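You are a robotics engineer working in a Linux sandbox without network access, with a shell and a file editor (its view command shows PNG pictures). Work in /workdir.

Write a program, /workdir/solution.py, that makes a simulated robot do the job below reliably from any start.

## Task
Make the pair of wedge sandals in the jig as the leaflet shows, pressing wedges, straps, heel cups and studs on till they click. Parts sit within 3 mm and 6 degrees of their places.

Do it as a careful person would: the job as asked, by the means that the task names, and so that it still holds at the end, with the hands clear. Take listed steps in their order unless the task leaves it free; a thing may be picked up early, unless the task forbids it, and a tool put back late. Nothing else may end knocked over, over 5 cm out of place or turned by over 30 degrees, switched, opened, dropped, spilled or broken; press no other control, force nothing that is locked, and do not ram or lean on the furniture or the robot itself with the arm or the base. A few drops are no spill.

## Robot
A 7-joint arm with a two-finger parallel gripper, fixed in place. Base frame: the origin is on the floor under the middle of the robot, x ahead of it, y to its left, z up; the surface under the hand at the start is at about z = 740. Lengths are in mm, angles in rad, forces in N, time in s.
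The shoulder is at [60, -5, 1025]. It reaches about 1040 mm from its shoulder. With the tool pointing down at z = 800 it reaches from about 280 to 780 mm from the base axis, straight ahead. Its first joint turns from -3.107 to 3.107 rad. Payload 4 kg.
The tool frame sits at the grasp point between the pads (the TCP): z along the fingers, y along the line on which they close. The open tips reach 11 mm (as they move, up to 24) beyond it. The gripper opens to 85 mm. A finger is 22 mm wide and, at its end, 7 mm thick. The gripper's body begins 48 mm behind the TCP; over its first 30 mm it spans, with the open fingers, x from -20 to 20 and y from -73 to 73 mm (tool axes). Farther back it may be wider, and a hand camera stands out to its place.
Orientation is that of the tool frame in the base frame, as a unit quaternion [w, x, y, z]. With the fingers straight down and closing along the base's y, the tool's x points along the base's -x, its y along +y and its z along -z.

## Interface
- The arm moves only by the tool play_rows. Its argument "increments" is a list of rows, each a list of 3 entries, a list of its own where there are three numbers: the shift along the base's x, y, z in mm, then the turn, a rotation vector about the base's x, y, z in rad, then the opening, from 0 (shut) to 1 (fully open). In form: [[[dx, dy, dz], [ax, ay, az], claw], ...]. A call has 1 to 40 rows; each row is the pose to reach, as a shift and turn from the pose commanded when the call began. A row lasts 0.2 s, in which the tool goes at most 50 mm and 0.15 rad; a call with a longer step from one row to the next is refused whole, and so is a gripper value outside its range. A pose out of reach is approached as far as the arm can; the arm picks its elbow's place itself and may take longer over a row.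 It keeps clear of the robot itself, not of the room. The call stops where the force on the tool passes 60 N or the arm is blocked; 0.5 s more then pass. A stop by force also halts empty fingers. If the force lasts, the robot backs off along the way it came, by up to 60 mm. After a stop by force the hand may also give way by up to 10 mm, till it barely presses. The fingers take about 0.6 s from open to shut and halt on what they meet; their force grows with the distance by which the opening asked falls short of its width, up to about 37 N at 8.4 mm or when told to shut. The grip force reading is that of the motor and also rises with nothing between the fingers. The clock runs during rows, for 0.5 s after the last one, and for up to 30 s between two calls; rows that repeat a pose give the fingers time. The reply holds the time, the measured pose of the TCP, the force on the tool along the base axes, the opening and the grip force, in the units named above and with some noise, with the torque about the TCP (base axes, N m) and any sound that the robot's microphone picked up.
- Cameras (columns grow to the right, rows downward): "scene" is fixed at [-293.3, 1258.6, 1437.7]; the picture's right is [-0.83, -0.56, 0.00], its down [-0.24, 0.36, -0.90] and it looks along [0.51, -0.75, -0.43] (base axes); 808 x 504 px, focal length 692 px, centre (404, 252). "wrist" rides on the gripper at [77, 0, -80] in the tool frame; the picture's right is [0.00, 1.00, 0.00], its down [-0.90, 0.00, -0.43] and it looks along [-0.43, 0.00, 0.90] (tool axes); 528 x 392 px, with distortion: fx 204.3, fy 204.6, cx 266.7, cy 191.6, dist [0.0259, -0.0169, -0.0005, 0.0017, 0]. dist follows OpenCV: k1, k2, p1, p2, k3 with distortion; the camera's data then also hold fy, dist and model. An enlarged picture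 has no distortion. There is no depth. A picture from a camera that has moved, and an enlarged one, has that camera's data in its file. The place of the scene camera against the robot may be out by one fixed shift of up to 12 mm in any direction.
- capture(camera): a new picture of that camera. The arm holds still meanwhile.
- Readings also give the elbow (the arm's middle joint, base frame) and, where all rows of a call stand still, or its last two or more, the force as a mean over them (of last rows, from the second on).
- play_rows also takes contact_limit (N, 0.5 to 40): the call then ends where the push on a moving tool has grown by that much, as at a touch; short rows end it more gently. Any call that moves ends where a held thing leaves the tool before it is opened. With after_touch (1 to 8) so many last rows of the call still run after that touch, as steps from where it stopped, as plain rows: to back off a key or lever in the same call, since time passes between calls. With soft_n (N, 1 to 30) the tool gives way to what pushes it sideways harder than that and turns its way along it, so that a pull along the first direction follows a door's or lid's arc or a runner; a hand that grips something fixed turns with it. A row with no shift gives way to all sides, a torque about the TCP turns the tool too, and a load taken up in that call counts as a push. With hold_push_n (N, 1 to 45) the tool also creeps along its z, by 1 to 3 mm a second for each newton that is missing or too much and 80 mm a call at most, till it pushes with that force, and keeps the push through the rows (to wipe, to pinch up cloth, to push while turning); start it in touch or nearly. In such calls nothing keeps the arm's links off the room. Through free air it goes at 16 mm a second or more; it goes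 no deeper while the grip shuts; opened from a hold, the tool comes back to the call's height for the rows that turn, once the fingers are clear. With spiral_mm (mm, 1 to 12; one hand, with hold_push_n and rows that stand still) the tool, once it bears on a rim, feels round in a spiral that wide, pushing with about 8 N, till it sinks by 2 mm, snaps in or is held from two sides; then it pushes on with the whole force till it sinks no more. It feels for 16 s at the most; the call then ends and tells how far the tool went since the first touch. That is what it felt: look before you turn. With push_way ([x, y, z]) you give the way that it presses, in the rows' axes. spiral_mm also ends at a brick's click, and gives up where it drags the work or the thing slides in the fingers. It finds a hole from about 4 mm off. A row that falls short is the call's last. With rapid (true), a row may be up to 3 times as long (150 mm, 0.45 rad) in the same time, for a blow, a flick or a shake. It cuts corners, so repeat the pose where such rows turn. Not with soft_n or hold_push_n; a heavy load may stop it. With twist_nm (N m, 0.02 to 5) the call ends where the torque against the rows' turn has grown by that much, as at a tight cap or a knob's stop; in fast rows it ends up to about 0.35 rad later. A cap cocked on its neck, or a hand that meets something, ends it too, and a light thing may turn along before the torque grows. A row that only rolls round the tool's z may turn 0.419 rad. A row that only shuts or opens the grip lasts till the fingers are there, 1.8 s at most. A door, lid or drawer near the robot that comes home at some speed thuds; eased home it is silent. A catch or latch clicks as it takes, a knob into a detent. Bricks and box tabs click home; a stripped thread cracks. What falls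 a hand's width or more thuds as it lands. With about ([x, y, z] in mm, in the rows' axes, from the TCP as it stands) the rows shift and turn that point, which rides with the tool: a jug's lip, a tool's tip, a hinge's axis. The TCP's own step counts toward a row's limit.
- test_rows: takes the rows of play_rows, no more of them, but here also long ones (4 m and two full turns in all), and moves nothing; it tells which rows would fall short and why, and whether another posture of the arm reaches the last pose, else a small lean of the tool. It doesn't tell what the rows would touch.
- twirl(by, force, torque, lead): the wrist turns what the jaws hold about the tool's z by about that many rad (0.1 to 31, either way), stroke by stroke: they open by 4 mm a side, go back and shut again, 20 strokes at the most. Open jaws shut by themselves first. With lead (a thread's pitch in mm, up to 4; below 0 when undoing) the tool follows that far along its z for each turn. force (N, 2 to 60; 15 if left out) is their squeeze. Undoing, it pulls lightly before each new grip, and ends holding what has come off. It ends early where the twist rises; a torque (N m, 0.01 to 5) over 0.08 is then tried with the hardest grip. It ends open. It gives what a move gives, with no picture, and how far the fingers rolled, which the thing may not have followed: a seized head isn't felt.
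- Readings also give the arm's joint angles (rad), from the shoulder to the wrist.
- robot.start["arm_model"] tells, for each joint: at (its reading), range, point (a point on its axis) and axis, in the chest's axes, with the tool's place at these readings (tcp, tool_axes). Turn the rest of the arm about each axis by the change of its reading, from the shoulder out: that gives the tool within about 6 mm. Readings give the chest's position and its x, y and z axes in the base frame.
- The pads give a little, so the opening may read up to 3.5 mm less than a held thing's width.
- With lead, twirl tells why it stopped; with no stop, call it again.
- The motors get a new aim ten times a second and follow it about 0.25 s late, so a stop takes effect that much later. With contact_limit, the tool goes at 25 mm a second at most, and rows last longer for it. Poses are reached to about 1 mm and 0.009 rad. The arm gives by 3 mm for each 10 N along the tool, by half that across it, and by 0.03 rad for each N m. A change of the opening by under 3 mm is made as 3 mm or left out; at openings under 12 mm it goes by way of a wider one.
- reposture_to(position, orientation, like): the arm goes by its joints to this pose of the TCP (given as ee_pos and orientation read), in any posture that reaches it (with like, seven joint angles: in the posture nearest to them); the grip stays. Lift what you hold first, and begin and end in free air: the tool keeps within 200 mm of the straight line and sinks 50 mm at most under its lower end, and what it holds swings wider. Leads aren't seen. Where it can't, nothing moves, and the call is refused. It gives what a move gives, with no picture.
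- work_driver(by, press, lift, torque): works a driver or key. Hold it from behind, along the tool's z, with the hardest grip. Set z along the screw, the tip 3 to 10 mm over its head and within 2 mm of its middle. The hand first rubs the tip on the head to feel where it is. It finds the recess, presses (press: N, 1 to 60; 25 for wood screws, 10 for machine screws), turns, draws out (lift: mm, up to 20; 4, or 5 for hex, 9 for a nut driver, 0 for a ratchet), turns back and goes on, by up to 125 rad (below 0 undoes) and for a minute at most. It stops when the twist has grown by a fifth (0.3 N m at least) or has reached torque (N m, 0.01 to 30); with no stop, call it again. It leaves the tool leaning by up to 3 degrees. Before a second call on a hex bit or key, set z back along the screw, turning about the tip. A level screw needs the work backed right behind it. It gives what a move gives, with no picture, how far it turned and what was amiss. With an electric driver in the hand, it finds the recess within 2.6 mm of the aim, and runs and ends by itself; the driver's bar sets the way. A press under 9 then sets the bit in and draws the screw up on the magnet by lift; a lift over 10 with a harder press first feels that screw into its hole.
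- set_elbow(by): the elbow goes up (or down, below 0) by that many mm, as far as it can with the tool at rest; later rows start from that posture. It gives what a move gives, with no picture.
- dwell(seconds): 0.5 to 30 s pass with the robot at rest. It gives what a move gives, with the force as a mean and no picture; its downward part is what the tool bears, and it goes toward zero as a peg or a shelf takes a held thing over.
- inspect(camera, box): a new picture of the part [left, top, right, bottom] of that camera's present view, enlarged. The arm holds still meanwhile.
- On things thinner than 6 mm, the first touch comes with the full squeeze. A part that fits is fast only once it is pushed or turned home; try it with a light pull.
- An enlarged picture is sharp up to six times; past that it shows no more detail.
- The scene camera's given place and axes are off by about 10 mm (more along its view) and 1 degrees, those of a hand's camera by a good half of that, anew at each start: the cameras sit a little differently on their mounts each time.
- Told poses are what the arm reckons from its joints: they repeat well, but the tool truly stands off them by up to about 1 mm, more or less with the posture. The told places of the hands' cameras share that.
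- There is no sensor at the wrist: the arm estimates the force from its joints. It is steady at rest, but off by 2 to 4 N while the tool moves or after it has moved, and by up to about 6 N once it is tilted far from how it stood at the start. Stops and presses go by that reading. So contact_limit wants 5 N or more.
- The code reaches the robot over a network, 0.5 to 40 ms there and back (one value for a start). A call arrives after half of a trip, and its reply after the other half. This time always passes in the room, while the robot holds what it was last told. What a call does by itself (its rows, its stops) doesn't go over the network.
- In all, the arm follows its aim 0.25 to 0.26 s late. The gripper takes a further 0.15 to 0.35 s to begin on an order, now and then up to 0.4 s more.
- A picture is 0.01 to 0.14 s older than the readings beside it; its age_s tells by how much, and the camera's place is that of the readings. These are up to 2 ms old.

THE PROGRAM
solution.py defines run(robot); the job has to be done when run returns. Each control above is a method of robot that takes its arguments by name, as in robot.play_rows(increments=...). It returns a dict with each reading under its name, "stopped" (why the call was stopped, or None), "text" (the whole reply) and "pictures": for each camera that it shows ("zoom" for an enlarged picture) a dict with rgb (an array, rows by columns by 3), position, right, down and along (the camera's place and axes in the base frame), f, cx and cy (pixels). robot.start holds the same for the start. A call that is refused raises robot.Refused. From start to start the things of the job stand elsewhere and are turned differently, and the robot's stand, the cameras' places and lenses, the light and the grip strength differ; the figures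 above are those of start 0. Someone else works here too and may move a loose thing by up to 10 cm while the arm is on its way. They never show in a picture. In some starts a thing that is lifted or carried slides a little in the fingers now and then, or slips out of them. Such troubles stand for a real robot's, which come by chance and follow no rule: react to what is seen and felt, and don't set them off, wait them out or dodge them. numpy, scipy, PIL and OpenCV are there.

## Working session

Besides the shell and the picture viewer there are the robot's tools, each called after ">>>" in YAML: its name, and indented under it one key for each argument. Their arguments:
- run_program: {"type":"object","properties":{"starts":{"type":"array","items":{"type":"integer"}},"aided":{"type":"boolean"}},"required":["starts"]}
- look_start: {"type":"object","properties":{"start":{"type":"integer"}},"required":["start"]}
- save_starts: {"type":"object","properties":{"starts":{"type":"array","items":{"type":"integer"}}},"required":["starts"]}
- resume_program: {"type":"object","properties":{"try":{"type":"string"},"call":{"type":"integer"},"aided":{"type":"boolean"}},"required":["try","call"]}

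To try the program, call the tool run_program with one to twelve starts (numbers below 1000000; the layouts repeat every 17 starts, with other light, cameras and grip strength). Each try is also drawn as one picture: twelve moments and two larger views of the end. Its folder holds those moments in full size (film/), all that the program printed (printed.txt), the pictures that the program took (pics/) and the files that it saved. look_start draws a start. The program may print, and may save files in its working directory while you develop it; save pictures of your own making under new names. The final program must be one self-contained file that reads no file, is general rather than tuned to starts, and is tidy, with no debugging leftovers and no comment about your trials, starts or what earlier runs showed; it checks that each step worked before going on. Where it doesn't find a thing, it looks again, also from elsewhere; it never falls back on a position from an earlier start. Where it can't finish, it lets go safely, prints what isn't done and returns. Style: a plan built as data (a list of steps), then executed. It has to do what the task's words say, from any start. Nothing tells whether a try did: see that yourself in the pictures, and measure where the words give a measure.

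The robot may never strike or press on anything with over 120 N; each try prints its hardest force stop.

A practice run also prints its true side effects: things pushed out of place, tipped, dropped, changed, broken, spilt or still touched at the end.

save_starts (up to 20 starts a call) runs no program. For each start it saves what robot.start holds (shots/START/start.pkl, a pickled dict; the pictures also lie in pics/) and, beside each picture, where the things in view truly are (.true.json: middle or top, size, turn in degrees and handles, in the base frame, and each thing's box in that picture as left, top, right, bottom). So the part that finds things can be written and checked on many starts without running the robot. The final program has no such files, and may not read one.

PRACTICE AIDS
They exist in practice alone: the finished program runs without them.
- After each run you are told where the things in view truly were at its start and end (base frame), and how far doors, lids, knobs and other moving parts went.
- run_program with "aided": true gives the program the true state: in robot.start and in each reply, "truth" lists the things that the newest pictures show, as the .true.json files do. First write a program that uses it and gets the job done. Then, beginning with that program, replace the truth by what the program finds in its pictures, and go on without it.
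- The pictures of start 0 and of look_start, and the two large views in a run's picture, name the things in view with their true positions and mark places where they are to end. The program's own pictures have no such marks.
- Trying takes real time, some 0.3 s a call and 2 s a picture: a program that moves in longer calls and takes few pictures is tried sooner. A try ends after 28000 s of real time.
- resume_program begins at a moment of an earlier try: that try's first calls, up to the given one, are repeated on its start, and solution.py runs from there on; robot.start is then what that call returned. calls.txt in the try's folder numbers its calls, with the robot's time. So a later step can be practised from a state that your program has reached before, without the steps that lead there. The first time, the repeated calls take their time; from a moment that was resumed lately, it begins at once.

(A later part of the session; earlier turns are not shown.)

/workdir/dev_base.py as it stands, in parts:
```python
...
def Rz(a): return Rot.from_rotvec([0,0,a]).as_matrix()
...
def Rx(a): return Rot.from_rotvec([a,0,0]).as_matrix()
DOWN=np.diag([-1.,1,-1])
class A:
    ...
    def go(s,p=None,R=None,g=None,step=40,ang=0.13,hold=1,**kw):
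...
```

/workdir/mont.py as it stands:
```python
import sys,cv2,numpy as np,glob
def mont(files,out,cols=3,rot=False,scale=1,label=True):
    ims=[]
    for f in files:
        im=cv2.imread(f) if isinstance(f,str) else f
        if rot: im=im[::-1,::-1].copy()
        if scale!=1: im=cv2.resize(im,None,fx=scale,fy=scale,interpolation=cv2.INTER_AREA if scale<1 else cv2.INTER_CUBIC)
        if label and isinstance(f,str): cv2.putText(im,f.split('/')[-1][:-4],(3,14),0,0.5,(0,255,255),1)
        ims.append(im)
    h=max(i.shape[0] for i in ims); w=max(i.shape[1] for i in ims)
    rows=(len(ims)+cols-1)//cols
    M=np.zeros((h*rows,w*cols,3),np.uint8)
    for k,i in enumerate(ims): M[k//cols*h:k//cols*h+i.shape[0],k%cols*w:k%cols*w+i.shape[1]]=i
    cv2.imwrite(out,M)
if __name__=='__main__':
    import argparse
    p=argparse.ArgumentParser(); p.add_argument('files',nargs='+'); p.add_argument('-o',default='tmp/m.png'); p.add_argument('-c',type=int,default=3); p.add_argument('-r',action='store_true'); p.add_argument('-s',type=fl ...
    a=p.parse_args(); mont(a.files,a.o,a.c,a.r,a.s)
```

```bash
cd /workdir
python3 - <<'E'
import pickle, numpy as np, json
from scipy.spatial.transform import Rotation as Rot
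np.set_printoptions(precision=3,suppress=True,linewidth=150)
def fk(m,q):
    R=np.eye(3);t=np.zeros(3);P=[];Ax=[]
    for i in range(7):
        p=np.array(m['point'][i]);a=np.array(m['axis'][i]);a/=np.linalg.norm(a)
        P.append(R@p+t);Ax.append(R@a)
        r=Rot.from_rotvec(a*(q[i]-m['at'][i])).as_matrix()
        t=t+R@(p-r@p);R=R@r
    return R@np.array(m['tcp'])+t,R@np.array(m['tool_axes']).T,np.array(P),np.array(Ax)
for s in (0,5,14):
    d=pickle.load(open(f'shots/{s}/start.pkl','rb'));m=d['arm_model']
    p,R,P,A=fk(m,np.zeros(7)); print(p,R.ravel()); 
    if s!=5: print(np.hstack([P,A]))
for s in range(17):
    d=pickle.load(open(f'shots/{s}/start.pkl','rb'))
    T={}
    for c in ['scene','wrist']:
        for t in json.load(open(f'shots/{s}/pics/000_{c}.true.json'))['things']: T[(t['name'],tuple(t['centre']))]=t
    g=lambda n:[t for k,t in T.items() if k[0]==n]
    a,b=g('left outsole'),g('right outsole')
    mid=(np.array(a[0]['centre'])+b[0]['centre'])/2; v=np.array(a[0]['centre'])-b[0]['centre']
    print(s,np.array(d['joint angles']),mid[:2],round(np.degrees(np.arctan2(-v[0],v[1]))),a[0]['foot_top_z'],'rmax',int(max(np.hypot(t['centre'][0]-60,t['centre'][1]) for t in T.values())),'rmin',int(min(np.hypot(t['centre'][0]-60,t['centre'][1]) for t in T.values())),[t['yaw'] for n in ('left outsole','right outsole','left midsole','right midsole') for t in g(n)])
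E
```

```text
[  60.13     1.325 1044.61 ] [-1.  0.  0. -0. -1.  0.  0.  0.  1.]
[[  60.       0.    -128.4      0.       0.       1.   ]
 [  59.994   -5.408    0.      -0.       1.       0.   ]
 [  60.016  -11.718  210.43     0.       0.      -1.   ]
 [  60.044   -5.392  420.79     0.       1.      -0.   ]
 [  60.039    0.994  629.192    0.      -0.      -1.   ]
 [  60.107    1.193  735.11    -0.       1.      -0.   ]
 [  60.137    1.351  902.51    -0.      -0.      -1.   ]]
[  59.989    1.256 1044.654] [-1. -0.  0.  0. -1. -0.  0. -0.  1.]
[  60.017    1.249 1044.624] [-1. -0. -0.  0. -1. -0. -0. -0.  1.]
[[  60.       0.    -128.4      0.       0.       1.   ]
 [  60.      -5.326   -0.       0.       1.       0.   ]
 [  59.984  -11.816  210.4      0.      -0.      -1.   ]
 [  59.988   -5.397  420.742    0.       1.       0.   ]
 [  59.956    0.943  629.194    0.      -0.      -1.   ]
 [  60.005    1.213  735.124    0.       1.       0.   ]
 [  60.029    1.312  902.524    0.       0.      -1.   ]]
0 [-0.054  0.339  0.627  1.503 -0.201  1.365 -2.445] [439.   52.5] -1 [740.0, 765.0] rmax 830 rmin 397 [-87.0, 104.0, -90.0, -90.0]
1 [ 2.066 -0.787  1.384  1.59   0.777  1.688  2.498] [445.   88.5] -2 [740.0, 765.0] rmax 819 rmin 394 [-93.0, -91.0, -89.0, -90.0]
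2 [-0.351  0.33  -0.841  1.799  0.269  1.131  2.562] [398.  -6.] 1 [740.0, 765.0] rmax 786 rmin 380 [-89.0, -91.0, -91.0, -90.0]
3 [ 0.044  0.433  0.742  1.396 -0.291  1.422 -2.447] [417.5 158.5] -1 [740.0, 765.0] rmax 929 rmin 354 [-90.0, -78.0, -92.0, -90.0]
4 [ 0.042  0.278 -0.574  1.485  0.15   1.422  2.52 ] [439.  59.] 0 [740.0, 765.0] rmax 810 rmin 403 [-92.0, -90.0, -90.0, -93.0]
5 [ 1.18   0.367 -0.065  1.632  0.026  1.143  1.892] [388.5 308. ] 47 [740.0, 765.0] rmax 850 rmin 479 [-41.0, -41.0, -50.0, -45.0]
6 [ 0.543  0.433 -0.164  1.325  0.068  1.391  2.436] [323.5 388. ] 44 [740.0, 765.0] rmax 905 rmin 470 [-38.0, -45.0, -51.0, -42.0]
7 [-0.002  0.307 -0.639  1.569  0.187  1.328  2.482] [449.   94.5] -1 [740.0, 765.0] rmax 873 rmin 396 [-88.0, -98.0, -95.0, -90.0]
8 [ 1.049  0.312 -0.031  1.571  0.01   1.257  2.058] [427.5 103.5] -1 [740.0, 765.0] rmax 779 rmin 376 [87.0, -86.0, -95.0, -87.0]
9 [ 0.183  0.515 -0.487  1.389  0.241  1.297  2.459] [428. 100.] 0 [740.0, 765.0] rmax 856 rmin 378 [-81.0, -94.0, -91.0, -89.0]
10 [ 0.243  0.503 -0.45   1.36   0.216  1.33   2.445] [395.5  89. ] 1 [740.0, 765.0] rmax 766 rmin 355 [-91.0, -90.0, -83.0, -90.0]
11 [ 0.295  0.494 -0.377  1.372  0.178  1.304  2.457] [461.  44.] 0 [740.0, 765.0] rmax 821 rmin 429 [-95.0, -89.0, -87.0, -93.0]
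12 [-0.349  0.628 -0.967  1.381  0.513  1.395  2.524] [440.    6.5] -1 [740.0, 765.0] rmax 833 rmin 422 [-90.0, -92.0, -94.0, -86.0]
13 [ 0.56   0.499 -0.185  1.405  0.094  1.244  2.391] [355.  277.5] 41 [740.0, 765.0] rmax 835 rmin 446 [-43.0, -46.0, -45.0, -45.0]
14 [ 0.878  0.487  0.113  1.388 -0.056  1.269  2.379] [377.   45.5] 5 [740.0, 765.0] rmax 813 rmin 365 [-86.0, -97.0, -90.0, -90.0]
15 [ 0.988  0.274 -0.026  1.401  0.007  1.466  2.128] [391.5  37. ] -1 [740.0, 765.0] rmax 740 rmin 364 [-89.0, -87.0, -85.0, -90.0]
16 [ 1.278  0.304  0.028  1.4   -0.007  1.438  1.89 ] [396.5 155.5] 1 [740.0, 765.0] rmax 839 rmin 343 [-96.0, -87.0, -90.0, -90.0]
```

```bash
cd /workdir; python3 - <<'E'
import json,collections
S=collections.defaultdict(set)
for s in range(17):
    for c in ['scene','wrist']:
        for t in json.load(open(f'shots/{s}/pics/000_{c}.true.json'))['things']: S[t['name']].add((tuple(t['size']),t['tilt'] if 'strap' not in t['name'] else 0))
for k,v in S.items(): print(k,v)
E
cat > kin.py <<'E'
import numpy as np
from scipy.spatial.transform import Rotation as Rot
def rv(v): return Rot.from_rotvec(v).as_matrix()
class Kin:
    def __init__(s,start):
        m=start['arm_model']; s.m=m
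        s.at=np.array(m['at']); s.P=np.array(m['point'])+start['chest position']; s.A=np.array(m['axis']); s.A/=np.linalg.norm(s.A,axis=1)[:,None]
        s.tcp=np.array(m['tcp'])+start['chest position']; s.T=np.array(m['tool_axes']).T; s.lim=np.array(m['range'])
    def fk(s,q):
        R=np.eye(3);t=np.zeros(3);P=[];Ax=[]
        for i in range(7):
            P.append(R@s.P[i]+t);Ax.append(R@s.A[i])
            r=rv(s.A[i]*(q[i]-s.at[i])); t=t+R@(s.P[i]-r@s.P[i]);R=R@r
        return R@s.tcp+t,R@s.T,np.array(P),np.array(Ax)
    def ik(s,p,R,q0,free=(0,1,3,4,5,6)):
        q=np.array(q0,float); free=list(free)
        for it in range(60):
            t,T,P,A=s.fk(q)
            e=np.r_[p-t,300*Rot.from_matrix(R@T.T).as_rotvec()]
            if np.linalg.norm(e)<0.05: break
            J=np.vstack([np.cross(A,t-P).T,300*A.T])[:,free]
            d=np.linalg.solve(J.T@J+100*np.eye(len(free)),J.T@e)
            q[free]+=d*min(1,0.4/abs(d).max())
        return (q+np.pi)%(2*np.pi)-np.pi,np.linalg.norm(e)
E
cat kin.py dev_base.py > solution.py; cat >> solution.py <<'E'
import time,os
np.set_printoptions(precision=3,suppress=True,linewidth=150)
def run(robot):
    a=A(robot); k=Kin(robot.start); t0=time.time()
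    def rp(p,R):
        q,e=k.ik(np.array(p,float),R,[np.arctan2(p[1],p[0]-60),0.5,0,1.5,0,1.1,0])
        x=Rot.from_matrix(R).as_quat()
        t=a.last['time']
        r=robot.reposture_to(position=list(map(float,p)),orientation=[x[3],x[0],x[1],x[2]],like=list(q))
        print('want',q,e,'got',r['joint angles'],r['ee_pos'],r['time']-t,time.time()-t0, [kk for kk in r if kk not in a.last])
        a.last=r; a.p=np.array(p,float); a.R=R
        return r
    D=Rz(np.pi)@DOWN
    r=rp([500,100,950],D); print(r['text'])
    r=a.go([560,600,850]); print(r['ee_pos'],r['joint angles'])
    for kk in range(2):
        r=a.go(hold=2); print(r['ee_pos'],r['orientation'])
    for d in (0.2,0.4,0.6,0.8,1.0,0.5,0):
        r=a.go([560+d,600,850],hold=1); print(d,r['ee_pos'],r['orientation'])
    for g in (1,0.8,0.6,0.4,0.2,0):
        a.go([560,600,772],g=g,hold=4)
        r=a.go([560,600,740],step=2,contact_limit=6,hold=0)
        print(g,r['ee_pos'],r['force'],r['grip_width'],r['grip_force'],r['time'])
        if g==1: print(r['text'])
        r=robot.dwell(seconds=0.5); print('   ',r['ee_pos'],r['force'])
        r=a.go(a.p+[0,0,10]); print('   ',r['ee_pos'],r['force'])
    print(time.time()-t0)
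    def sz(p,h=45):
        c=robot.start['pictures']['scene']; v=np.array(p)-c['position']; u=c['cx']+c['f']*(v@c['right'])/(v@c['along']); w=c['cy']+c['f']*(v@c['down'])/(v@c['along'])
        robot.inspect(camera='scene',box=[int(u-h*1.6),int(w-h),int(u+h*1.6),int(w+h)])
    a.go([400,600,900],g=1)
    r=a.go(R=Rz(0.75)@D); sz([400,600,990],65); print(r['joint angles'])
    r=a.go(R=Rz(-0.8)@D); sz([400,600,990],65); print(r['joint angles'])
    r=a.go(R=Rz(-0.8)@D,g=0.2); sz([400,600,990],65); print(r['joint angles'])
    r=a.go(R=Rz(-2.3)@D,g=0.2); sz([400,600,990],65); print(r['joint angles'])
    r=a.go([500,-300,900],D,g=0.2); print(r['joint angles'])
    r=a.go([400,0,900],Rx(0.8)@Rz(np.pi/2)@D,g=0.2); print(r['joint angles'])
    r=a.go([400,0,900],Rx(-0.8)@Rz(np.pi/2)@D,g=0.2); print(r['joint angles'])
    r=a.go([500,0,900],D,g=0.2); print(r['joint angles'])
E
```

```text
left outsole {((80.0, 232.0, 25.0), 0)}
left midsole {((80.0, 232.0, 9.0), 0)}
large flower {((46.0, 46.0, 7.0), 0)}
small flower {((31.0, 31.0, 7.0), 0)}
right outsole {((80.0, 232.0, 25.0), 0)}
right midsole {((80.0, 232.0, 9.0), 0)}
left cork wedge {((80.0, 232.0, 36.0), 0)}
left toe strap {((76.0, 34.0, 64.0), 0)}
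narrow strap {((60.0, 18.0, 59.0), 0)}
instep strap {((53.0, 20.0, 80.0), 0)}
heel cup {((56.0, 38.0, 42.0), 0)}
flower stud {((15.0, 15.0, 13.0), 0)}
right cork wedge {((80.0, 232.0, 36.0), 0)}
right toe strap {((76.0, 34.0, 64.0), 0)}
```

>>> run_program:
  starts: [0]

```text
start 0: the program ran to its end; ended at 87 s after 48 calls; force stops 0; side effects: none; picture: runs/006_start0/film.png
truly, at the start (base frame, mm): left outsole middle [442.0, 235.0, 752.0], turned -87.0 degrees; left midsole middle [435.0, 347.0, 744.0], turned -90.0 degrees; large flower middle [543.0, 509.0, 743.0], turned 34.0 degrees; small flower middle [720.0, 226.0, 743.0], turned -126.0 degrees; right outsole middle [436.0, -130.0, 752.0], turned 104.0 degrees; right midsole middle [450.0, -259.0, 744.0], turned -90.0 degrees; large flower middle [713.0, -3.0, 743.0], turned -88.0 degrees; small flower middle [708.0, 84.0, 743.0], turned 117.0 degrees; left cork wedge middle [404.0, 539.0, 758.0], turned -3.0 degrees; left toe strap middle [735.0, 395.0, 751.0], turned 86.0 degrees; narrow strap middle [833.0, 304.0, 749.0], turned 48.0 degrees; instep strap middle [643.0, 205.0, 754.0], turned 47.0 degrees; heel cup middle [612.0, 141.0, 761.0], turned -38.0 degrees; flower stud middle [691.0, 305.0, 746.0], turned -173.0 degrees; right cork wedge middle [457.0, -438.0, 758.0], turned -151.0 degrees; right toe strap middle [629.0, -414.0, 755.0], turned 78.0 degrees
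truly, at the end (base frame, mm): left outsole middle [442.0, 235.0, 752.0], turned -87.0 degrees; left midsole middle [435.0, 347.0, 744.0], turned -90.0 degrees; large flower middle [589.0, 552.0, 743.0], turned 33.0 degrees; small flower middle [720.0, 226.0, 743.0], turned -126.0 degrees; right outsole middle [436.0, -130.0, 752.0], turned 104.0 degrees; right midsole middle [450.0, -259.0, 744.0], turned -90.0 degrees; large flower middle [713.0, -3.0, 743.0], turned -88.0 degrees; small flower middle [708.0, 84.0, 743.0], turned 117.0 degrees; left cork wedge middle [404.0, 539.0, 758.0], turned -3.0 degrees; left toe strap middle [735.0, 395.0, 751.0], turned 86.0 degrees; narrow strap middle [833.0, 304.0, 749.0], turned 48.0 degrees; instep strap middle [643.0, 205.0, 754.0], turned 47.0 degrees; heel cup middle [612.0, 141.0, 761.0], turned -38.0 degrees; flower stud middle [691.0, 305.0, 746.0], turned -173.0 degrees; right cork wedge middle [457.0, -438.0, 758.0], turned -151.0 degrees; right toe strap middle [629.0, -414.0, 755.0], turned 78.0 degrees
1, 0.004]
1 [550.0, 530.8, 752.1] [-0.4, 0.7, -0.6] 85.2 0.1 26.4
time: 26.4
ee_pos: [550.0, 530.8, 752.1]
orientation: [-0.003, 1.0, -0.001, 0.004]
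force: [-0.4, 0.7, -0.6]
moment: [-0.2, -0.14, 0.1]
grip_width: 85.2
grip_force: 0.1
joint angles: [0.84, 1.346, 0.086, 0.405, -0.082, 1.382, -0.806]
elbow: [338.1, 302.1, 1117.9]
joints allow a turn about the tool's z of: [2.269, -4.014]
chest position: [-0.1, -0.1, 1024.8]
chest axes: [[1.0, 0.0, 0.0], [0.0, 1.0, 0.0], [0.0, 0.0, 1.0]]
    [550.0, 530.8, 752.6] [-0.5, 0.7, -0.6]
    [550.7, 530.9, 762.6] [0.5, -1.0, -1.5]
STOP stopped in row 16: the force on the tool changed by as much as was asked; the commanded pose now lies on the row's line, as far along as the tool got
0.8 [549.8, 530.5, 756.9] [0.8, -1.1, 1.3] 68.4 0.8 33.9
    [549.9, 530.7, 757.0] [1.0, -1.0, 0.8]
    [550.0, 530.7, 766.5] [0.0, -0.8, -0.9]
STOP stopped in row 8: the force on the tool changed by as much as was asked; the commanded pose now lies on the row's line, as far along as the tool got
0.6 [551.2, 548.1, 760.8] [-1.6, -1.6, 0.2] 51.2 0.1 39.3
    [551.8, 548.6, 761.2] [-1.6, -0.5, -0.6]
    [551.7, 548.4, 770.7] [-1.0, -0.2, -2.4]
STOP stopped in row 8: the force on the tool changed by as much as was asked; the commanded pose now lies on the row's line, as far along as the tool got
0.4 [551.0, 550.5, 763.2] [-0.4, 0.2, 0.9] 34.4 0.0 44.8
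    [551.4, 550.5, 763.2] [0.1, 0.0, 0.0]
    [551.2, 551.0, 773.4] [-0.1, 0.8, -0.6]
STOP stopped in row 8: the force on the tool changed by as much as was asked; the commanded pose now lies on the row's line, as far along as the tool got
0.2 [551.0, 552.9, 764.6] [-0.1, -0.8, 1.2] 17.2 0.2 50.2
    [551.3, 553.1, 764.6] [0.3, -0.6, 0.6]
    [551.0, 552.7, 774.2] [-0.3, -1.2, 0.6]
STOP stopped in row 9: the force on the tool changed by as much as was asked; the commanded pose now lies on the row's line, as far along as the tool got
0 [550.8, 554.9, 764.1] [-0.7, -0.5, 0.8] 0.0 28.3 55.4
    [551.0, 555.1, 764.1] [-0.3, -0.2, 0.2]
    [550.7, 554.7, 773.8] [-0.6, 0.1, -2.2]
36.116395473480225
[1.04, 1.098, -0.066, 0.496, 0.059, 1.545, -0.319]
[1.084, 1.101, 0.145, 0.487, -0.129, 1.557, -1.813]
[1.084, 1.101, 0.145, 0.487, -0.129, 1.557, -1.813]
[1.302, 1.281, 1.557, 0.52, -1.412, 1.815, -3.058]
[-0.213, 0.724, 0.698, 1.429, -0.487, 1.166, 0.981]
[-0.541, 0.579, 0.052, 1.97, -0.714, 1.22, 2.641]
[0.983, 0.634, 0.588, 1.984, 0.445, 1.028, 0.833]
[0.483, 0.539, 0.723, 1.772, -0.422, 0.993, 0.407]
```

```bash
cd /workdir; d=$(ls -d runs/* | tail -1); cat $d/printed.txt | grep -v chest | head -62;  python3 mont.py $(ls $d/pics/*zoom.png) -c 2 -o tmp/a.png
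```

```text
want [ 0.221  0.427  0.     1.635 -0.     1.079 -0.221] 0.008826614687930112 got [0.211, 0.429, -0.012, 1.634, 0.005, 1.08, -0.22] [500.1, 100.0, 949.8] 7.1 4.075690031051636 []
time: 7.1
ee_pos: [500.1, 100.0, 949.8]
orientation: [0.0, 1.0, 0.003, -0.001]
force: [-0.2, 0.3, -1.2]
moment: [0.11, -0.05, 0.09]
grip_width: 85.2
grip_force: 0.1
joint angles: [0.211, 0.429, -0.012, 1.634, 0.005, 1.08, -0.22]
elbow: [232.1, 30.9, 1408.0]
[550.6, 531.0, 862.7] [0.827, 1.351, 0.106, 0.038, -0.101, 1.744, -0.824]
[550.5, 531.0, 862.6] [-0.003, 1.0, -0.001, 0.004]
[550.5, 531.0, 862.6] [-0.003, 1.0, -0.001, 0.004]
0.2 [549.9, 530.4, 862.7] [-0.003, 1.0, -0.001, 0.004]
0.4 [550.9, 530.9, 862.8] [-0.003, 1.0, -0.001, 0.004]
0.6 [550.8, 531.0, 863.1] [-0.003, 1.0, -0.001, 0.004]
0.8 [550.8, 531.0, 863.0] [-0.003, 1.0, -0.001, 0.004]
1.0 [550.8, 531.0, 863.0] [-0.003, 1.0, -0.001, 0.004]
0.5 [550.8, 531.0, 863.0] [-0.003, 1.0, -0.001, 0.004]
0 [550.1, 530.5, 863.2] [-0.003, 1.0, -0.001, 0.004]
1 [550.0, 530.8, 752.1] [-0.4, 0.7, -0.6] 85.2 0.1 26.4
time: 26.4
ee_pos: [550.0, 530.8, 752.1]
orientation: [-0.003, 1.0, -0.001, 0.004]
force: [-0.4, 0.7, -0.6]
moment: [-0.2, -0.14, 0.1]
grip_width: 85.2
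grip_force: 0.1
joint angles: [0.84, 1.346, 0.086, 0.405, -0.082, 1.382, -0.806]
elbow: [338.1, 302.1, 1117.9]
joints allow a turn about the tool's z of: [2.269, -4.014]
    [550.0, 530.8, 752.6] [-0.5, 0.7, -0.6]
    [550.7, 530.9, 762.6] [0.5, -1.0, -1.5]
STOP stopped in row 16: the force on the tool changed by as much as was asked; the commanded pose now lies on the row's line, as far along as the tool got
0.8 [549.8, 530.5, 756.9] [0.8, -1.1, 1.3] 68.4 0.8 33.9
    [549.9, 530.7, 757.0] [1.0, -1.0, 0.8]
    [550.0, 530.7, 766.5] [0.0, -0.8, -0.9]
STOP stopped in row 8: the force on the tool changed by as much as was asked; the commanded pose now lies on the row's line, as far along as the tool got
0.6 [551.2, 548.1, 760.8] [-1.6, -1.6, 0.2] 51.2 0.1 39.3
    [551.8, 548.6, 761.2] [-1.6, -0.5, -0.6]
    [551.7, 548.4, 770.7] [-1.0, -0.2, -2.4]
STOP stopped in row 8: the force on the tool changed by as much as was asked; the commanded pose now lies on the row's line, as far along as the tool got
0.4 [551.0, 550.5, 763.2] [-0.4, 0.2, 0.9] 34.4 0.0 44.8
    [551.4, 550.5, 763.2] [0.1, 0.0, 0.0]
    [551.2, 551.0, 773.4] [-0.1, 0.8, -0.6]
STOP stopped in row 8: the force on the tool changed by as much as was asked; the commanded pose now lies on the row's line, as far along as the tool got
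0.2 [551.0, 552.9, 764.6] [-0.1, -0.8, 1.2] 17.2 0.2 50.2
    [551.3, 553.1, 764.6] [0.3, -0.6, 0.6]
    [551.0, 552.7, 774.2] [-0.3, -1.2, 0.6]
STOP stopped in row 9: the force on the tool changed by as much as was asked; the commanded pose now lies on the row's line, as far along as the tool got
0 [550.8, 554.9, 764.1] [-0.7, -0.5, 0.8] 0.0 28.3 55.4
    [551.0, 555.1, 764.1] [-0.3, -0.2, 0.2]
    [550.7, 554.7, 773.8] [-0.6, 0.1, -2.2]
36.116395473480225
[1.04, 1.098, -0.066, 0.496, 0.059, 1.545, -0.319]
[1.084, 1.101, 0.145, 0.487, -0.129, 1.557, -1.813]
[1.084, 1.101, 0.145, 0.487, -0.129, 1.557, -1.813]
[1.302, 1.281, 1.557, 0.52, -1.412, 1.815, -3.058]
[-0.213, 0.724, 0.698, 1.429, -0.487, 1.166, 0.981]
[-0.541, 0.579, 0.052, 1.97, -0.714, 1.22, 2.641]
[0.983, 0.634, 0.588, 1.984, 0.445, 1.028, 0.833]
[0.483, 0.539, 0.723, 1.772, -0.422, 0.993, 0.407]
```

View /workdir/tmp/a.png

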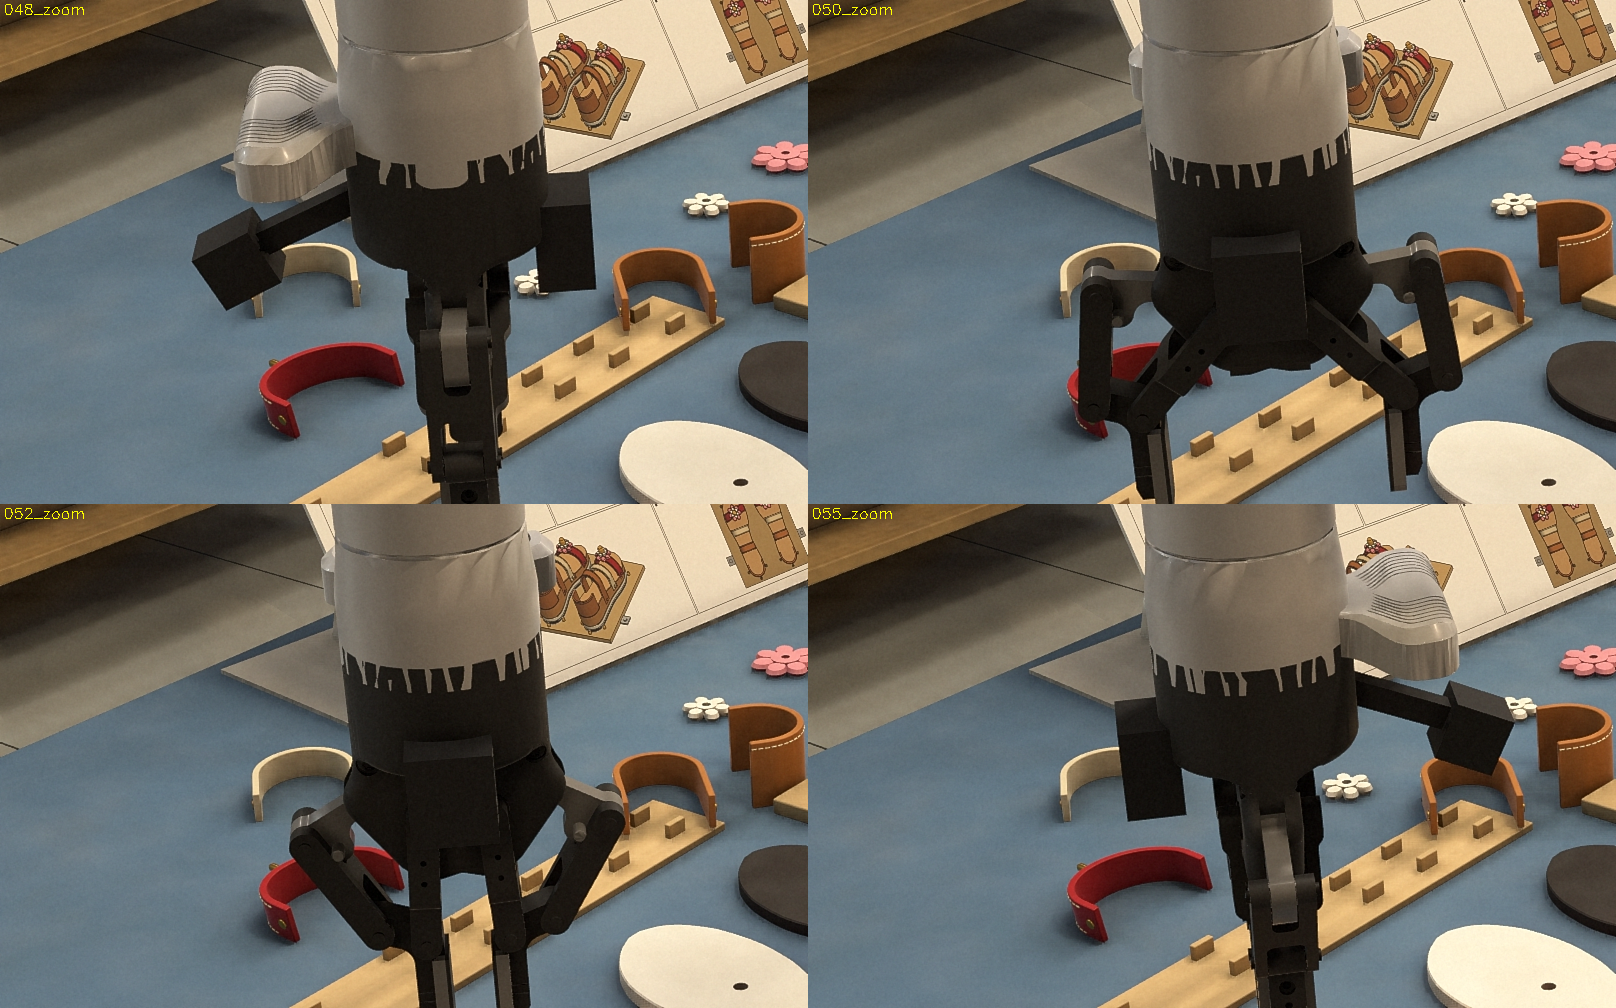

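```bash
cd /workdir
mkdir -p src dev; cat > src/a_geometry.py <<'E'
"""Makes the pair of wedge sandals in the jig, in the order of the leaflet.

Every part is a small 3D model that is fitted to the edges in enlarged pictures of the
wrist camera. Lengths are in mm, angles in rad, poses are 4 x 4 matrices in the base frame.
"""
import itertools

import cv2
import numpy as np
from scipy import ndimage
from scipy.spatial import cKDTree
from scipy.spatial.transform import Rotation

# ------------------------------------------------------------------------------ geometry

UP = np.array([0.0, 0.0, 1.0])


def unit(v):
    v = np.asarray(v, float)
    return v / np.maximum(np.linalg.norm(v, axis=-1, keepdims=True), 1e-12)


def wrap(angle):
    return (angle + np.pi) % (2 * np.pi) - np.pi


def frame(rotation=None, position=(0, 0, 0)):
    pose = np.eye(4)
    if rotation is not None:
        pose[:3, :3] = rotation
    pose[:3, 3] = position
    return pose


def shift(x=0.0, y=0.0, z=0.0):
    return frame(None, (x, y, z))


def turn(x=0.0, y=0.0, z=0.0):
    return frame(cv2.Rodrigues(np.array([x, y, z], float))[0])


def nudge(step):
    """The pose for a shift (first three numbers) and a rotation vector (last three)."""
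    return shift(*step[:3]) @ turn(*step[3:])


def inverse(pose):
    return frame(pose[:3, :3].T, -pose[:3, :3].T @ pose[:3, 3])


def apply(pose, points):
    return np.asarray(points, float) @ pose[:3, :3].T + pose[:3, 3]


def rotation_vector(pose):
    return Rotation.from_matrix(pose[:3, :3]).as_rotvec()


def difference(a, b):
    """Distance and angle between two poses."""
    return np.linalg.norm(a[:3, 3] - b[:3, 3]), np.linalg.norm(rotation_vector(inverse(a) @ b))


def heading(pose):
    return np.arctan2(pose[1, 0], pose[0, 0])


def align(a, b):
    """The shortest turn that takes direction a to direction b."""
    axis = np.cross(unit(a), unit(b))
    return turn(*unit(axis) * np.arctan2(np.linalg.norm(axis), unit(a) @ unit(b)))


E
cat > dev/arm0.py <<'E'
DOWN = turn(x=np.pi)
SHOULDER = np.array([60.0, 0.0, 1025.0])
UPPER_ARM, FOREARM, HAND = 420.8, 314.3, 309.5
JOINT_LOW = np.array([-3.05, -2.2, -3.05, 0.03, -3.05, -2.04, -3.05])
JOINT_HIGH = np.array([3.05, 2.2, 3.05, 2.53, 3.05, 2.04, 3.05])
CAMERA = frame(np.array([[0, 1, 0], [-0.903, 0, -0.4295], [-0.4295, 0, 0.903]]).T, (77, 0, -80))

def posture(tool):
    wrist = tool[:3, 3] - HAND * tool[:3, 2] - SHOULDER
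    span = np.linalg.norm(wrist)
    bend = (span ** 2 - UPPER_ARM ** 2 - FOREARM ** 2) / (2 * UPPER_ARM * FOREARM)
    if not np.cos(2.48) < bend < np.cos(0.3):
        return None
    q4 = np.arccos(bend)
    q1 = np.arctan2(wrist[1], wrist[0])
    q2 = np.arccos(wrist[2] / span) - np.arctan2(FOREARM * np.sin(q4), UPPER_ARM + FOREARM * bend)
    m = (turn(y=-q2 - q4) @ turn(z=-q1) @ tool @ turn(z=np.pi))[:3, :3]
    q5, q6, q7 = -np.arctan2(m[1, 2], m[0, 2]), np.arccos(np.clip(m[2, 2], -1, 1)), -np.arctan2(m[2, 1], -m[2, 0])
    if abs(q5) > 2.2:
        q5, q6, q7 = wrap(q5 + np.pi), -q6, wrap(q7 + np.pi)
    return np.array([q1, q2, 0, q4, q5, q6, q7]) if abs(q6) < 1.95 and abs(q7) < 2.9 else None

def tool_turn(q):
    return (turn(z=q[0]) @ turn(y=q[1]) @ turn(z=-q[2]) @ turn(y=q[3]) @ turn(z=-q[4]) @ turn(y=q[5]) @ turn(z=np.pi - q[6]))

class Dev:
    def __init__(s,robot):
        s.r=robot; s.read(robot.start); s.g=1.; s.log=[]
    def read(s,r):
        s.last=r; w,x,y,z=r['orientation']; s.T=frame(Rotation.from_quat([x,y,z,w]).as_matrix(),r['ee_pos']); s.q=np.array(r['joint angles'])
        if 'out of reach' in r['text'] or r['stopped']: print('!!',r['stopped'],[l for l in r['text'].split('\n') if 'reach' in l])
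        return r
    def rows(s,poses,g=None,**kw):
        s.g=s.g if g is None else g
        rows=[[list(P[:3,3]-s.T[:3,3]),list(rotation_vector(P@inverse(s.T))),s.g] for P in poses]
        return s.read(s.r.play_rows(increments=rows,**kw))
    def line(s,T,g=None,step=40,hold=1,**kw):
        d,a=difference(s.T,T); n=int(max(1,np.ceil(d/step),np.ceil(a/0.13))); w=rotation_vector(T@inverse(s.T))
        P=[frame((turn(*w*i/n)@s.T)[:3,:3],s.T[:3,3]+(T[:3,3]-s.T[:3,3])*i/n) for i in range(1,n+1)]
        return s.rows(P+[T]*hold,g,**kw)
    def joints(s,T):
        x=Rotation.from_matrix(T[:3,:3]).as_quat()
        return s.read(s.r.reposture_to(position=list(T[:3,3]),orientation=[x[3],x[0],x[1],x[2]],like=list(posture(T))))
    def viewpose(s,pt,dist,az,tilt,spin=None):
        d=np.array([np.sin(tilt)*np.cos(az),np.sin(tilt)*np.sin(az),-np.cos(tilt)])
        c=np.array(pt)-d*dist; best=None
        for yaw in np.arange(-3,3.1,0.25) if spin is None else [spin]:
            R=turn(z=yaw)@DOWN; R=align(R[:3,:3]@[-0.2,0,1],d)@R
            T=frame(R[:3,:3],c-R[:3,:3]@CAMERA[:3,3]); q=posture(T)
            if q is None or T[2,3]<815 or T[2,2]>-0.45: continue
            cost=abs(q[6])*0.3+abs(q[4])*0.3+T[2,2]*2+0.3*abs(q[6]-s.q[6])
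            if best is None or cost<best[0]: best=cost,T
        return best and best[1]
    def shot(s,pt,size,tag=''):
        v=apply(inverse(s.T@CAMERA),pt); u=266.7+204.3*v[0]/v[2]; w=191.6+204.3*v[1]/v[2]; h=max(44,size/2/v[2]*204.3)
        w=np.clip(w,h*0.742,392-h*0.742)
        r=s.r.inspect(camera='wrist',box=[int(v) for v in [max(0,u-h),max(0,w-h*0.742),min(528,u+h),min(392,w+h*0.742)]])
        s.log.append(dict(tag=tag,pic=r['pictures']['zoom'],tool=s.T,q=s.q,truth=r.get('truth'),w=s.last['grip_width']))
    def views(s,tag,pt,size,dist,dirs):
        for az,tilt,*spin in dirs:
            T=s.viewpose(pt,dist,az,tilt,*spin)
            if T is None: print('no view',tag,az,tilt); continue
            try: s.joints(T)
            except s.r.Refused as e: print('refused',tag,az,tilt,e); continue
            s.r.dwell(seconds=0.5); s.shot(pt,size,tag)
    def save(s):
        import pickle; pickle.dump(s.log,open('log.pkl','wb'))
E
python3 - <<'E'
exec(open('/workdir/src/a_geometry.py').read()); exec(open('/workdir/dev/arm0.py').read())
import pickle,sys; sys.path.insert(0,'/workdir'); from kin import Kin
k=Kin(pickle.load(open('/workdir/shots/0/start.pkl','rb')))
for q in ([0.3,0.5,0,1.5,0.4,1.0,0.7],[-0.3,0.7,0,1.9,-1,0.6,-2]):
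    p,R,_,_=k.fk(np.array(q)); print(posture(frame(R,p)).round(3), abs(tool_turn(q)[:3,:3]-R).max())
E
cat src/a_geometry.py dev/arm0.py > solution.py; cat >> solution.py <<'E'
def run(robot):
    a=Dev(robot); P=np.pi
    a.views('jig',[440,55,748],380,340,[(0,0,0),(0,0,1.5),(0,0,-1.5),(0,0,2.8),(P,0.6),(P/2,0.6),(-P/2,0.6),(0,0.3)])
    for c in ([360,0,748],[360,110,748],[520,0,748],[520,110,748]): a.views('jigq',c,170,220,[(0,0),(P/2,0.7)])
    a.views('mid',[435,347,748],270,260,[(0,0,1.5),(0,0,-1.5),(P/2,0.7),(-P/2,0.7),(P,0.7)])
    a.views('out',[442,235,748],270,260,[(0,0,1.5),(0,0,-1.5),(P/2,0.9),(-P/2,0.9),(P,0.7)])
    for c in ([400,470,765],[404,540,765],[408,610,760]): a.views('wedge',c,130,190,[(0,0),(0,0.9),(P,0.5),(P/2,0.8),(-P/2,0.6)])
    a.views('wedge',[404,540,765],270,260,[(0,0),(0,0.9)])
    a.save()
E
```

```text
[0.302 0.5   0.    1.501 0.401 1.    0.697] 9.266186661099907e-05
[-0.297  0.7    0.     1.899 -1.001  0.599 -2.001] 8.719491787384515e-05
```

>>> run_program:
  starts: [0]
  aided: true

```text
start 0: the program ran to its end; ended at 253 s after 123 calls; force stops 0; side effects: none; picture: runs/007_start0/film.png
truly, at the start (base frame, mm): left outsole middle [442.0, 235.0, 752.0], turned -87.0 degrees; left midsole middle [435.0, 347.0, 744.0], turned -90.0 degrees; large flower middle [543.0, 509.0, 743.0], turned 34.0 degrees; small flower middle [720.0, 226.0, 743.0], turned -126.0 degrees; right outsole middle [436.0, -130.0, 752.0], turned 104.0 degrees; right midsole middle [450.0, -259.0, 744.0], turned -90.0 degrees; large flower middle [713.0, -3.0, 743.0], turned -88.0 degrees; small flower middle [708.0, 84.0, 743.0], turned 117.0 degrees; left cork wedge middle [404.0, 539.0, 758.0], turned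 -3.0 degrees; left toe strap middle [735.0, 395.0, 751.0], turned 86.0 degrees; narrow strap middle [833.0, 304.0, 749.0], turned 48.0 degrees; instep strap middle [643.0, 205.0, 754.0], turned 47.0 degrees; heel cup middle [612.0, 141.0, 761.0], turned -38.0 degrees; flower stud middle [691.0, 305.0, 746.0], turned -173.0 degrees; right cork wedge middle [457.0, -438.0, 758.0], turned -151.0 degrees; right toe strap middle [629.0, -414.0, 755.0], turned 78.0 degrees
truly, at the end (base frame, mm): left outsole middle [442.0, 235.0, 752.0], turned -87.0 degrees; left midsole middle [435.0, 347.0, 744.0], turned -90.0 degrees; large flower middle [543.0, 509.0, 743.0], turned 34.0 degrees; small flower middle [720.0, 226.0, 743.0], turned -126.0 degrees; right outsole middle [436.0, -130.0, 752.0], turned 104.0 degrees; right midsole middle [450.0, -259.0, 744.0], turned -90.0 degrees; large flower middle [713.0, -3.0, 743.0], turned -88.0 degrees; small flower middle [708.0, 84.0, 743.0], turned 117.0 degrees; left cork wedge middle [404.0, 539.0, 758.0], turned -3.0 degrees; left toe strap middle [735.0, 395.0, 751.0], turned 86.0 degrees; narrow strap middle [833.0, 304.0, 749.0], turned 48.0 degrees; instep strap middle [643.0, 205.0, 754.0], turned 47.0 degrees; heel cup middle [612.0, 141.0, 761.0], turned -38.0 degrees; flower stud middle [691.0, 305.0, 746.0], turned -173.0 degrees; right toe strap middle [629.0, -414.0, 755.0], turned 78.0 degrees; narrow strap middle [631.0, 5.0, 749.0], turned -54.0 degrees
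no view wedge -1.5707963267948966 0.6
no view wedge -1.5707963267948966 0.6
```

```bash
cd /workdir; d=$(ls -d runs/* | tail -1); cat $d/printed.txt; head -12 $d/calls.txt;  python3 mont.py $(ls $d/pics/*zoom.png) -c 7 -s 0.45 -o tmp/a.png
```

```text
no view wedge -1.5707963267948966 0.6
no view wedge -1.5707963267948966 0.6
1 7.1 s reposture_to
2 8.2 s dwell
3 8.2 s inspect
4 14.7 s reposture_to
5 15.7 s dwell
6 15.8 s inspect
7 27.3 s reposture_to
8 28.4 s dwell
9 28.4 s inspect
10 42.9 s reposture_to
11 43.9 s dwell
12 44.0 s inspect
```

View /workdir/tmp/a.png

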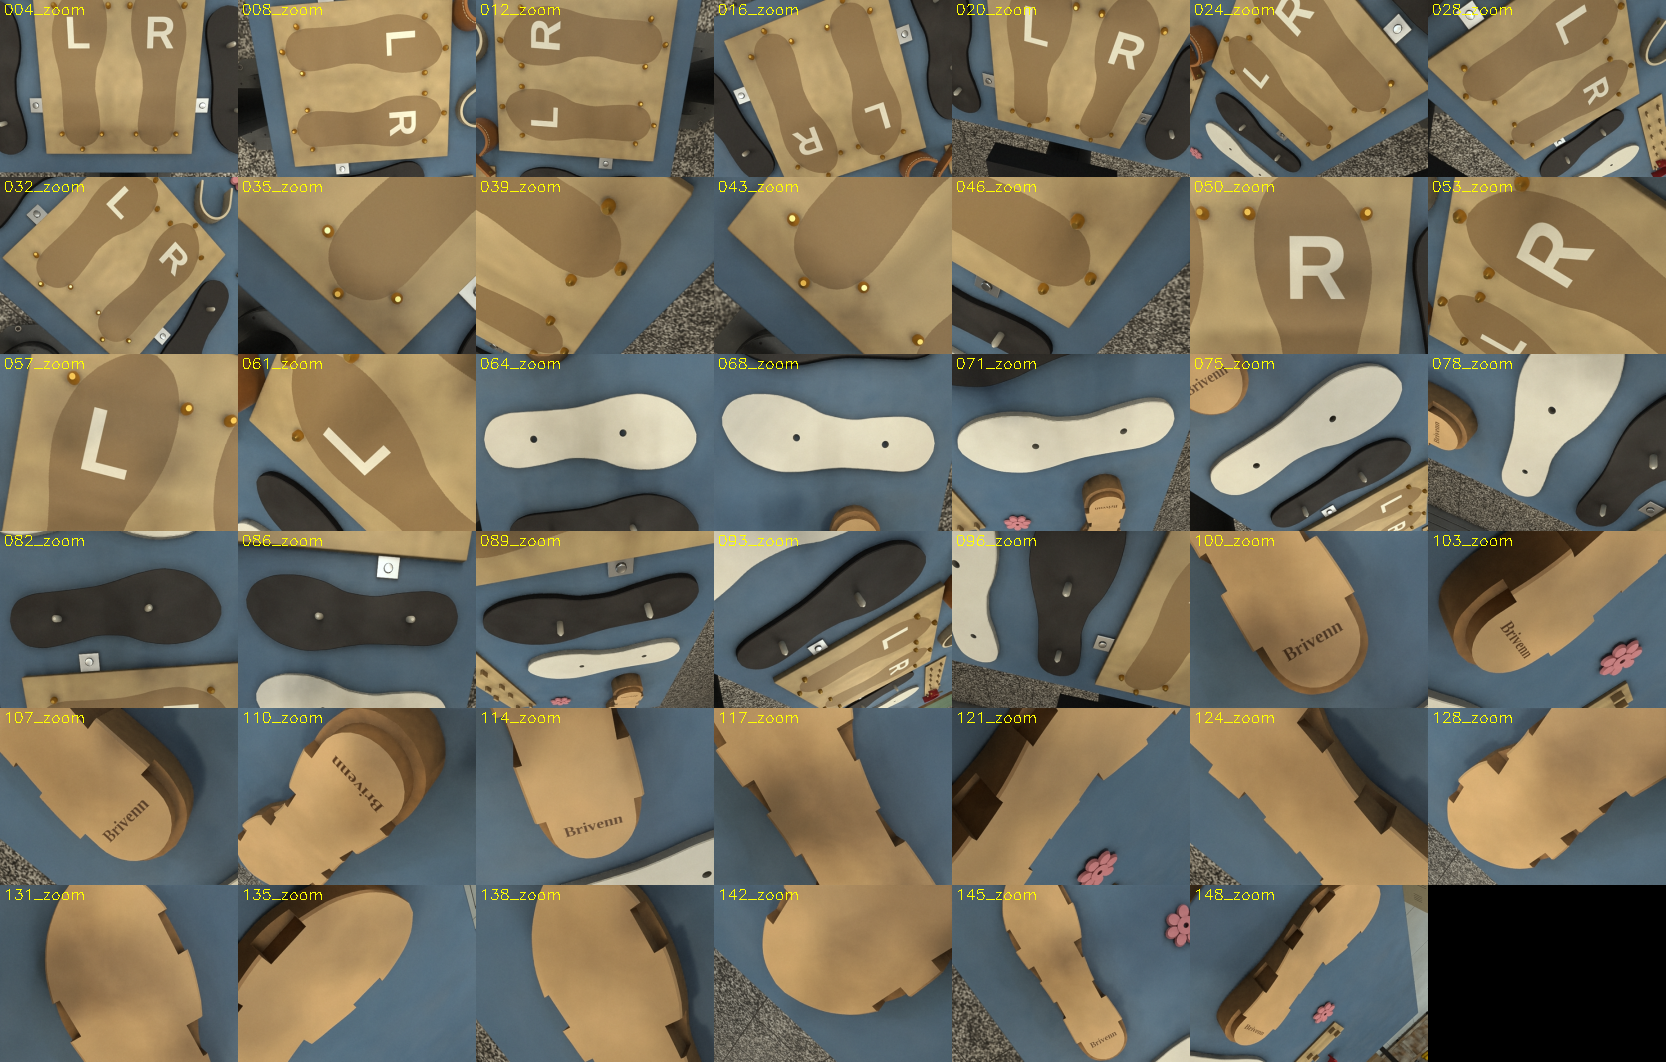

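```bash
cd /workdir; cp runs/007_start0/log.pkl dev/log0a.pkl; cat > dev/boot.py <<'E'
exec(open('/workdir/src/a_geometry.py').read()); exec(open('/workdir/dev/arm0.py').read())
import pickle
from scipy.optimize import least_squares
np.set_printoptions(precision=3,suppress=True,linewidth=160)
def told(p):
    u,_,vt=np.linalg.svd(np.array([p['right'],p['down'],p['along']]).T); return frame(u@vt,p['position'])
def proj(p,C,X):
    v=apply(inverse(C),X); return v[...,:2]/v[...,2:]*p['f']+[p['cx']-0.5,p['cy']-0.5]
def samp(im,uv):
    return ndimage.map_coordinates(im,[uv[...,1],uv[...,0]],order=1,cval=np.nan)
def rect(p,C,F,xs,ys):
    X,Y=np.meshgrid(xs,ys); uv=proj(p,C,apply(F,np.dstack([X,Y,0*X]))).astype(np.float32)
    return cv2.remap(p['rgb'],uv[...,0],uv[...,1],cv2.INTER_CUBIC)
E
cat > dev/b1.py <<'E'
exec(open('/workdir/dev/boot.py').read())
L=pickle.load(open('/workdir/dev/log0a.pkl','rb'))
for e in L[:6]: print((inverse(e['tool'])@told(e['pic']))[:3].ravel())
print([t for t in L[0]['truth']][:2], L[0]['truth'].__class__)
V=[e for e in L if e['tag'] in('jig','jigq')]
X,Y=np.meshgrid(np.arange(335,555,1.5),np.arange(-50,160,1.5))
def band(p,s):
    g=np.log(p['rgb'].astype(np.float32)+8); g=g[...,1]; d=np.linalg.norm(p['position']-np.array([440,55,748])); k=p['f']/d
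    return cv2.GaussianBlur(g,(0,0),s*k)-cv2.GaussianBlur(g,(0,0),2.5*s*k)
x=np.zeros(7+6*len(V)); x[6]=748
def cams(x): return [told(e['pic'])@nudge(np.r_[x[:3],x[3:6]/200])@nudge(np.r_[x[7+6*i:10+6*i],x[10+6*i:13+6*i]/200]) for i,e in enumerate(V)]
for s,n in ((5,7),(2.5,7),(1.2,7),(0.7,7),(0.7,len(x))):
    B=[band(e['pic'],s) for e in V]
    def S(x):
        P=np.dstack([X,Y,0*X+x[6]]).reshape(-1,3)[sel]; return np.array([samp(b,proj(e['pic'],C,P)) for b,e,C in zip(B,V,cams(x))])
    sel=slice(None); s0=S(x); m=np.nanmedian(s0,0); sel=np.argsort(-abs(m))[:4000]; ok=np.isfinite(S(x))
    def res(y):
        z=x.copy(); z[:n]=y; v=S(z); r=np.nan_to_num(v-np.nanmean(np.where(ok,v,np.nan),0))[ok]
        return np.r_[r/0.02,z[7:]/np.tile([.5,.5,.5,.3,.3,.3],len(V))*3]
    o=least_squares(res,x[:n],loss='soft_l1',diff_step=None,x_scale=1.0,max_nfev=12,jac=lambda y:np.array([(res(y+d)-res(y-d))/0.1 for d in np.eye(n)*0.05]).T); x[:n]=o.x; print(s,x[:7],o.cost)
print(x[7:].reshape(-1,6))
np.save('/workdir/dev/cal0.npy',np.r_[x[:3],x[3:6]/200])
ims=np.array([rect(e['pic'],C,shift(z=x[6]),np.arange(290,610,.3),np.arange(-100,210,.3)) for e,C in zip(V,cams(x))]).astype(np.float32)
ims[ims.sum(-1)==0]=np.nan
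cv2.imwrite('/workdir/tmp/a.png',np.nan_to_num(np.nanmedian(ims,0))[::-1,:,::-1].astype(np.uint8))
E
time python3 dev/b1.py 2>&1 | grep -v -i warn
```

```text
[ -0.002  -0.901  -0.433  77.798   1.     -0.003   0.001   1.373  -0.002  -0.433   0.901 -80.56 ]
[ -0.     -0.902  -0.432  76.249   1.      0.001  -0.002   0.648   0.002  -0.432   0.902 -81.448]
[ -0.     -0.903  -0.43   78.176   1.      0.     -0.001  -0.114   0.001  -0.43    0.903 -80.762]
[ -0.001  -0.903  -0.43   76.392   1.     -0.001  -0.001  -0.872   0.     -0.43    0.903 -81.024]
[ -0.     -0.902  -0.431  76.278   1.     -0.001   0.001   0.694  -0.001  -0.431   0.902 -81.212]
[  0.001  -0.903  -0.43   77.465   1.     -0.001   0.003  -0.601  -0.003  -0.43    0.903 -81.148]
[{'name': 'left outsole', 'centre': [442.0, 235.0, 752.0], 'size': [80.0, 232.0, 25.0], 'yaw': -87.0, 'tilt': 0, 'foot_top_z': [740.0, 765.0]}, {'name': 'left midsole', 'centre': [435.0, 347.0, 744.0], 'size': [80.0, 232.0, 9.0], 'yaw': -90.0, 'tilt': 0, 'foot_top_z': [740.0, 749.0]}] <class 'list'>
5 [  4.765   0.483  -1.032  -2.168   0.409  -0.325 750.377] 20663.468880994933
2.5 [  5.249   2.879   3.609  -0.159   0.167  -0.321 751.235] 13798.567421736341
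1.2 [  5.268   3.823   5.897   0.665   0.11   -0.183 751.634] 15490.453428627732
0.7 [  5.343   4.04    6.471   0.867   0.076  -0.22  751.682] 15559.737060730244
0.7 [  4.9     4.409   5.66    0.879   0.485  -0.49  751.854] 12941.148420401878
[[-0.022  0.195 -0.099  0.051 -0.066 -0.069]
 [-0.107 -0.128  0.12   0.021  0.039 -0.059]
 [ 0.031 -0.215  0.02  -0.006 -0.046  0.009]
 [-0.336 -0.844 -0.365 -0.332 -0.011 -0.031]
 [ 0.04  -0.181  0.173  0.03   0.06  -0.029]
 [ 0.461  0.232 -0.38  -0.08  -0.198 -0.23 ]
 [-0.064  0.604  0.084  0.442  0.012  0.223]
 [-1.202  0.792 -0.056  0.437  0.557  0.126]
 [ 0.109  0.478  1.543 -0.039  0.067  0.013]
 [ 0.745 -0.101 -0.85  -0.308  0.167  0.019]
 [-0.221  0.134  0.304 -0.037 -0.063  0.139]
 [ 0.754  0.274  0.01  -0.035  0.032  0.083]
 [ 0.112 -0.324 -0.025  0.061  0.032 -0.028]
 [ 0.258 -0.013 -0.319 -0.054 -0.212 -0.211]
 [-0.457  0.283  0.444  0.759 -0.027  0.06 ]
 [-0.083  0.132 -0.01   0.242 -0.023 -0.046]]
real	0m31.651s
user	0m37.972s
sys	0m1.633s
```

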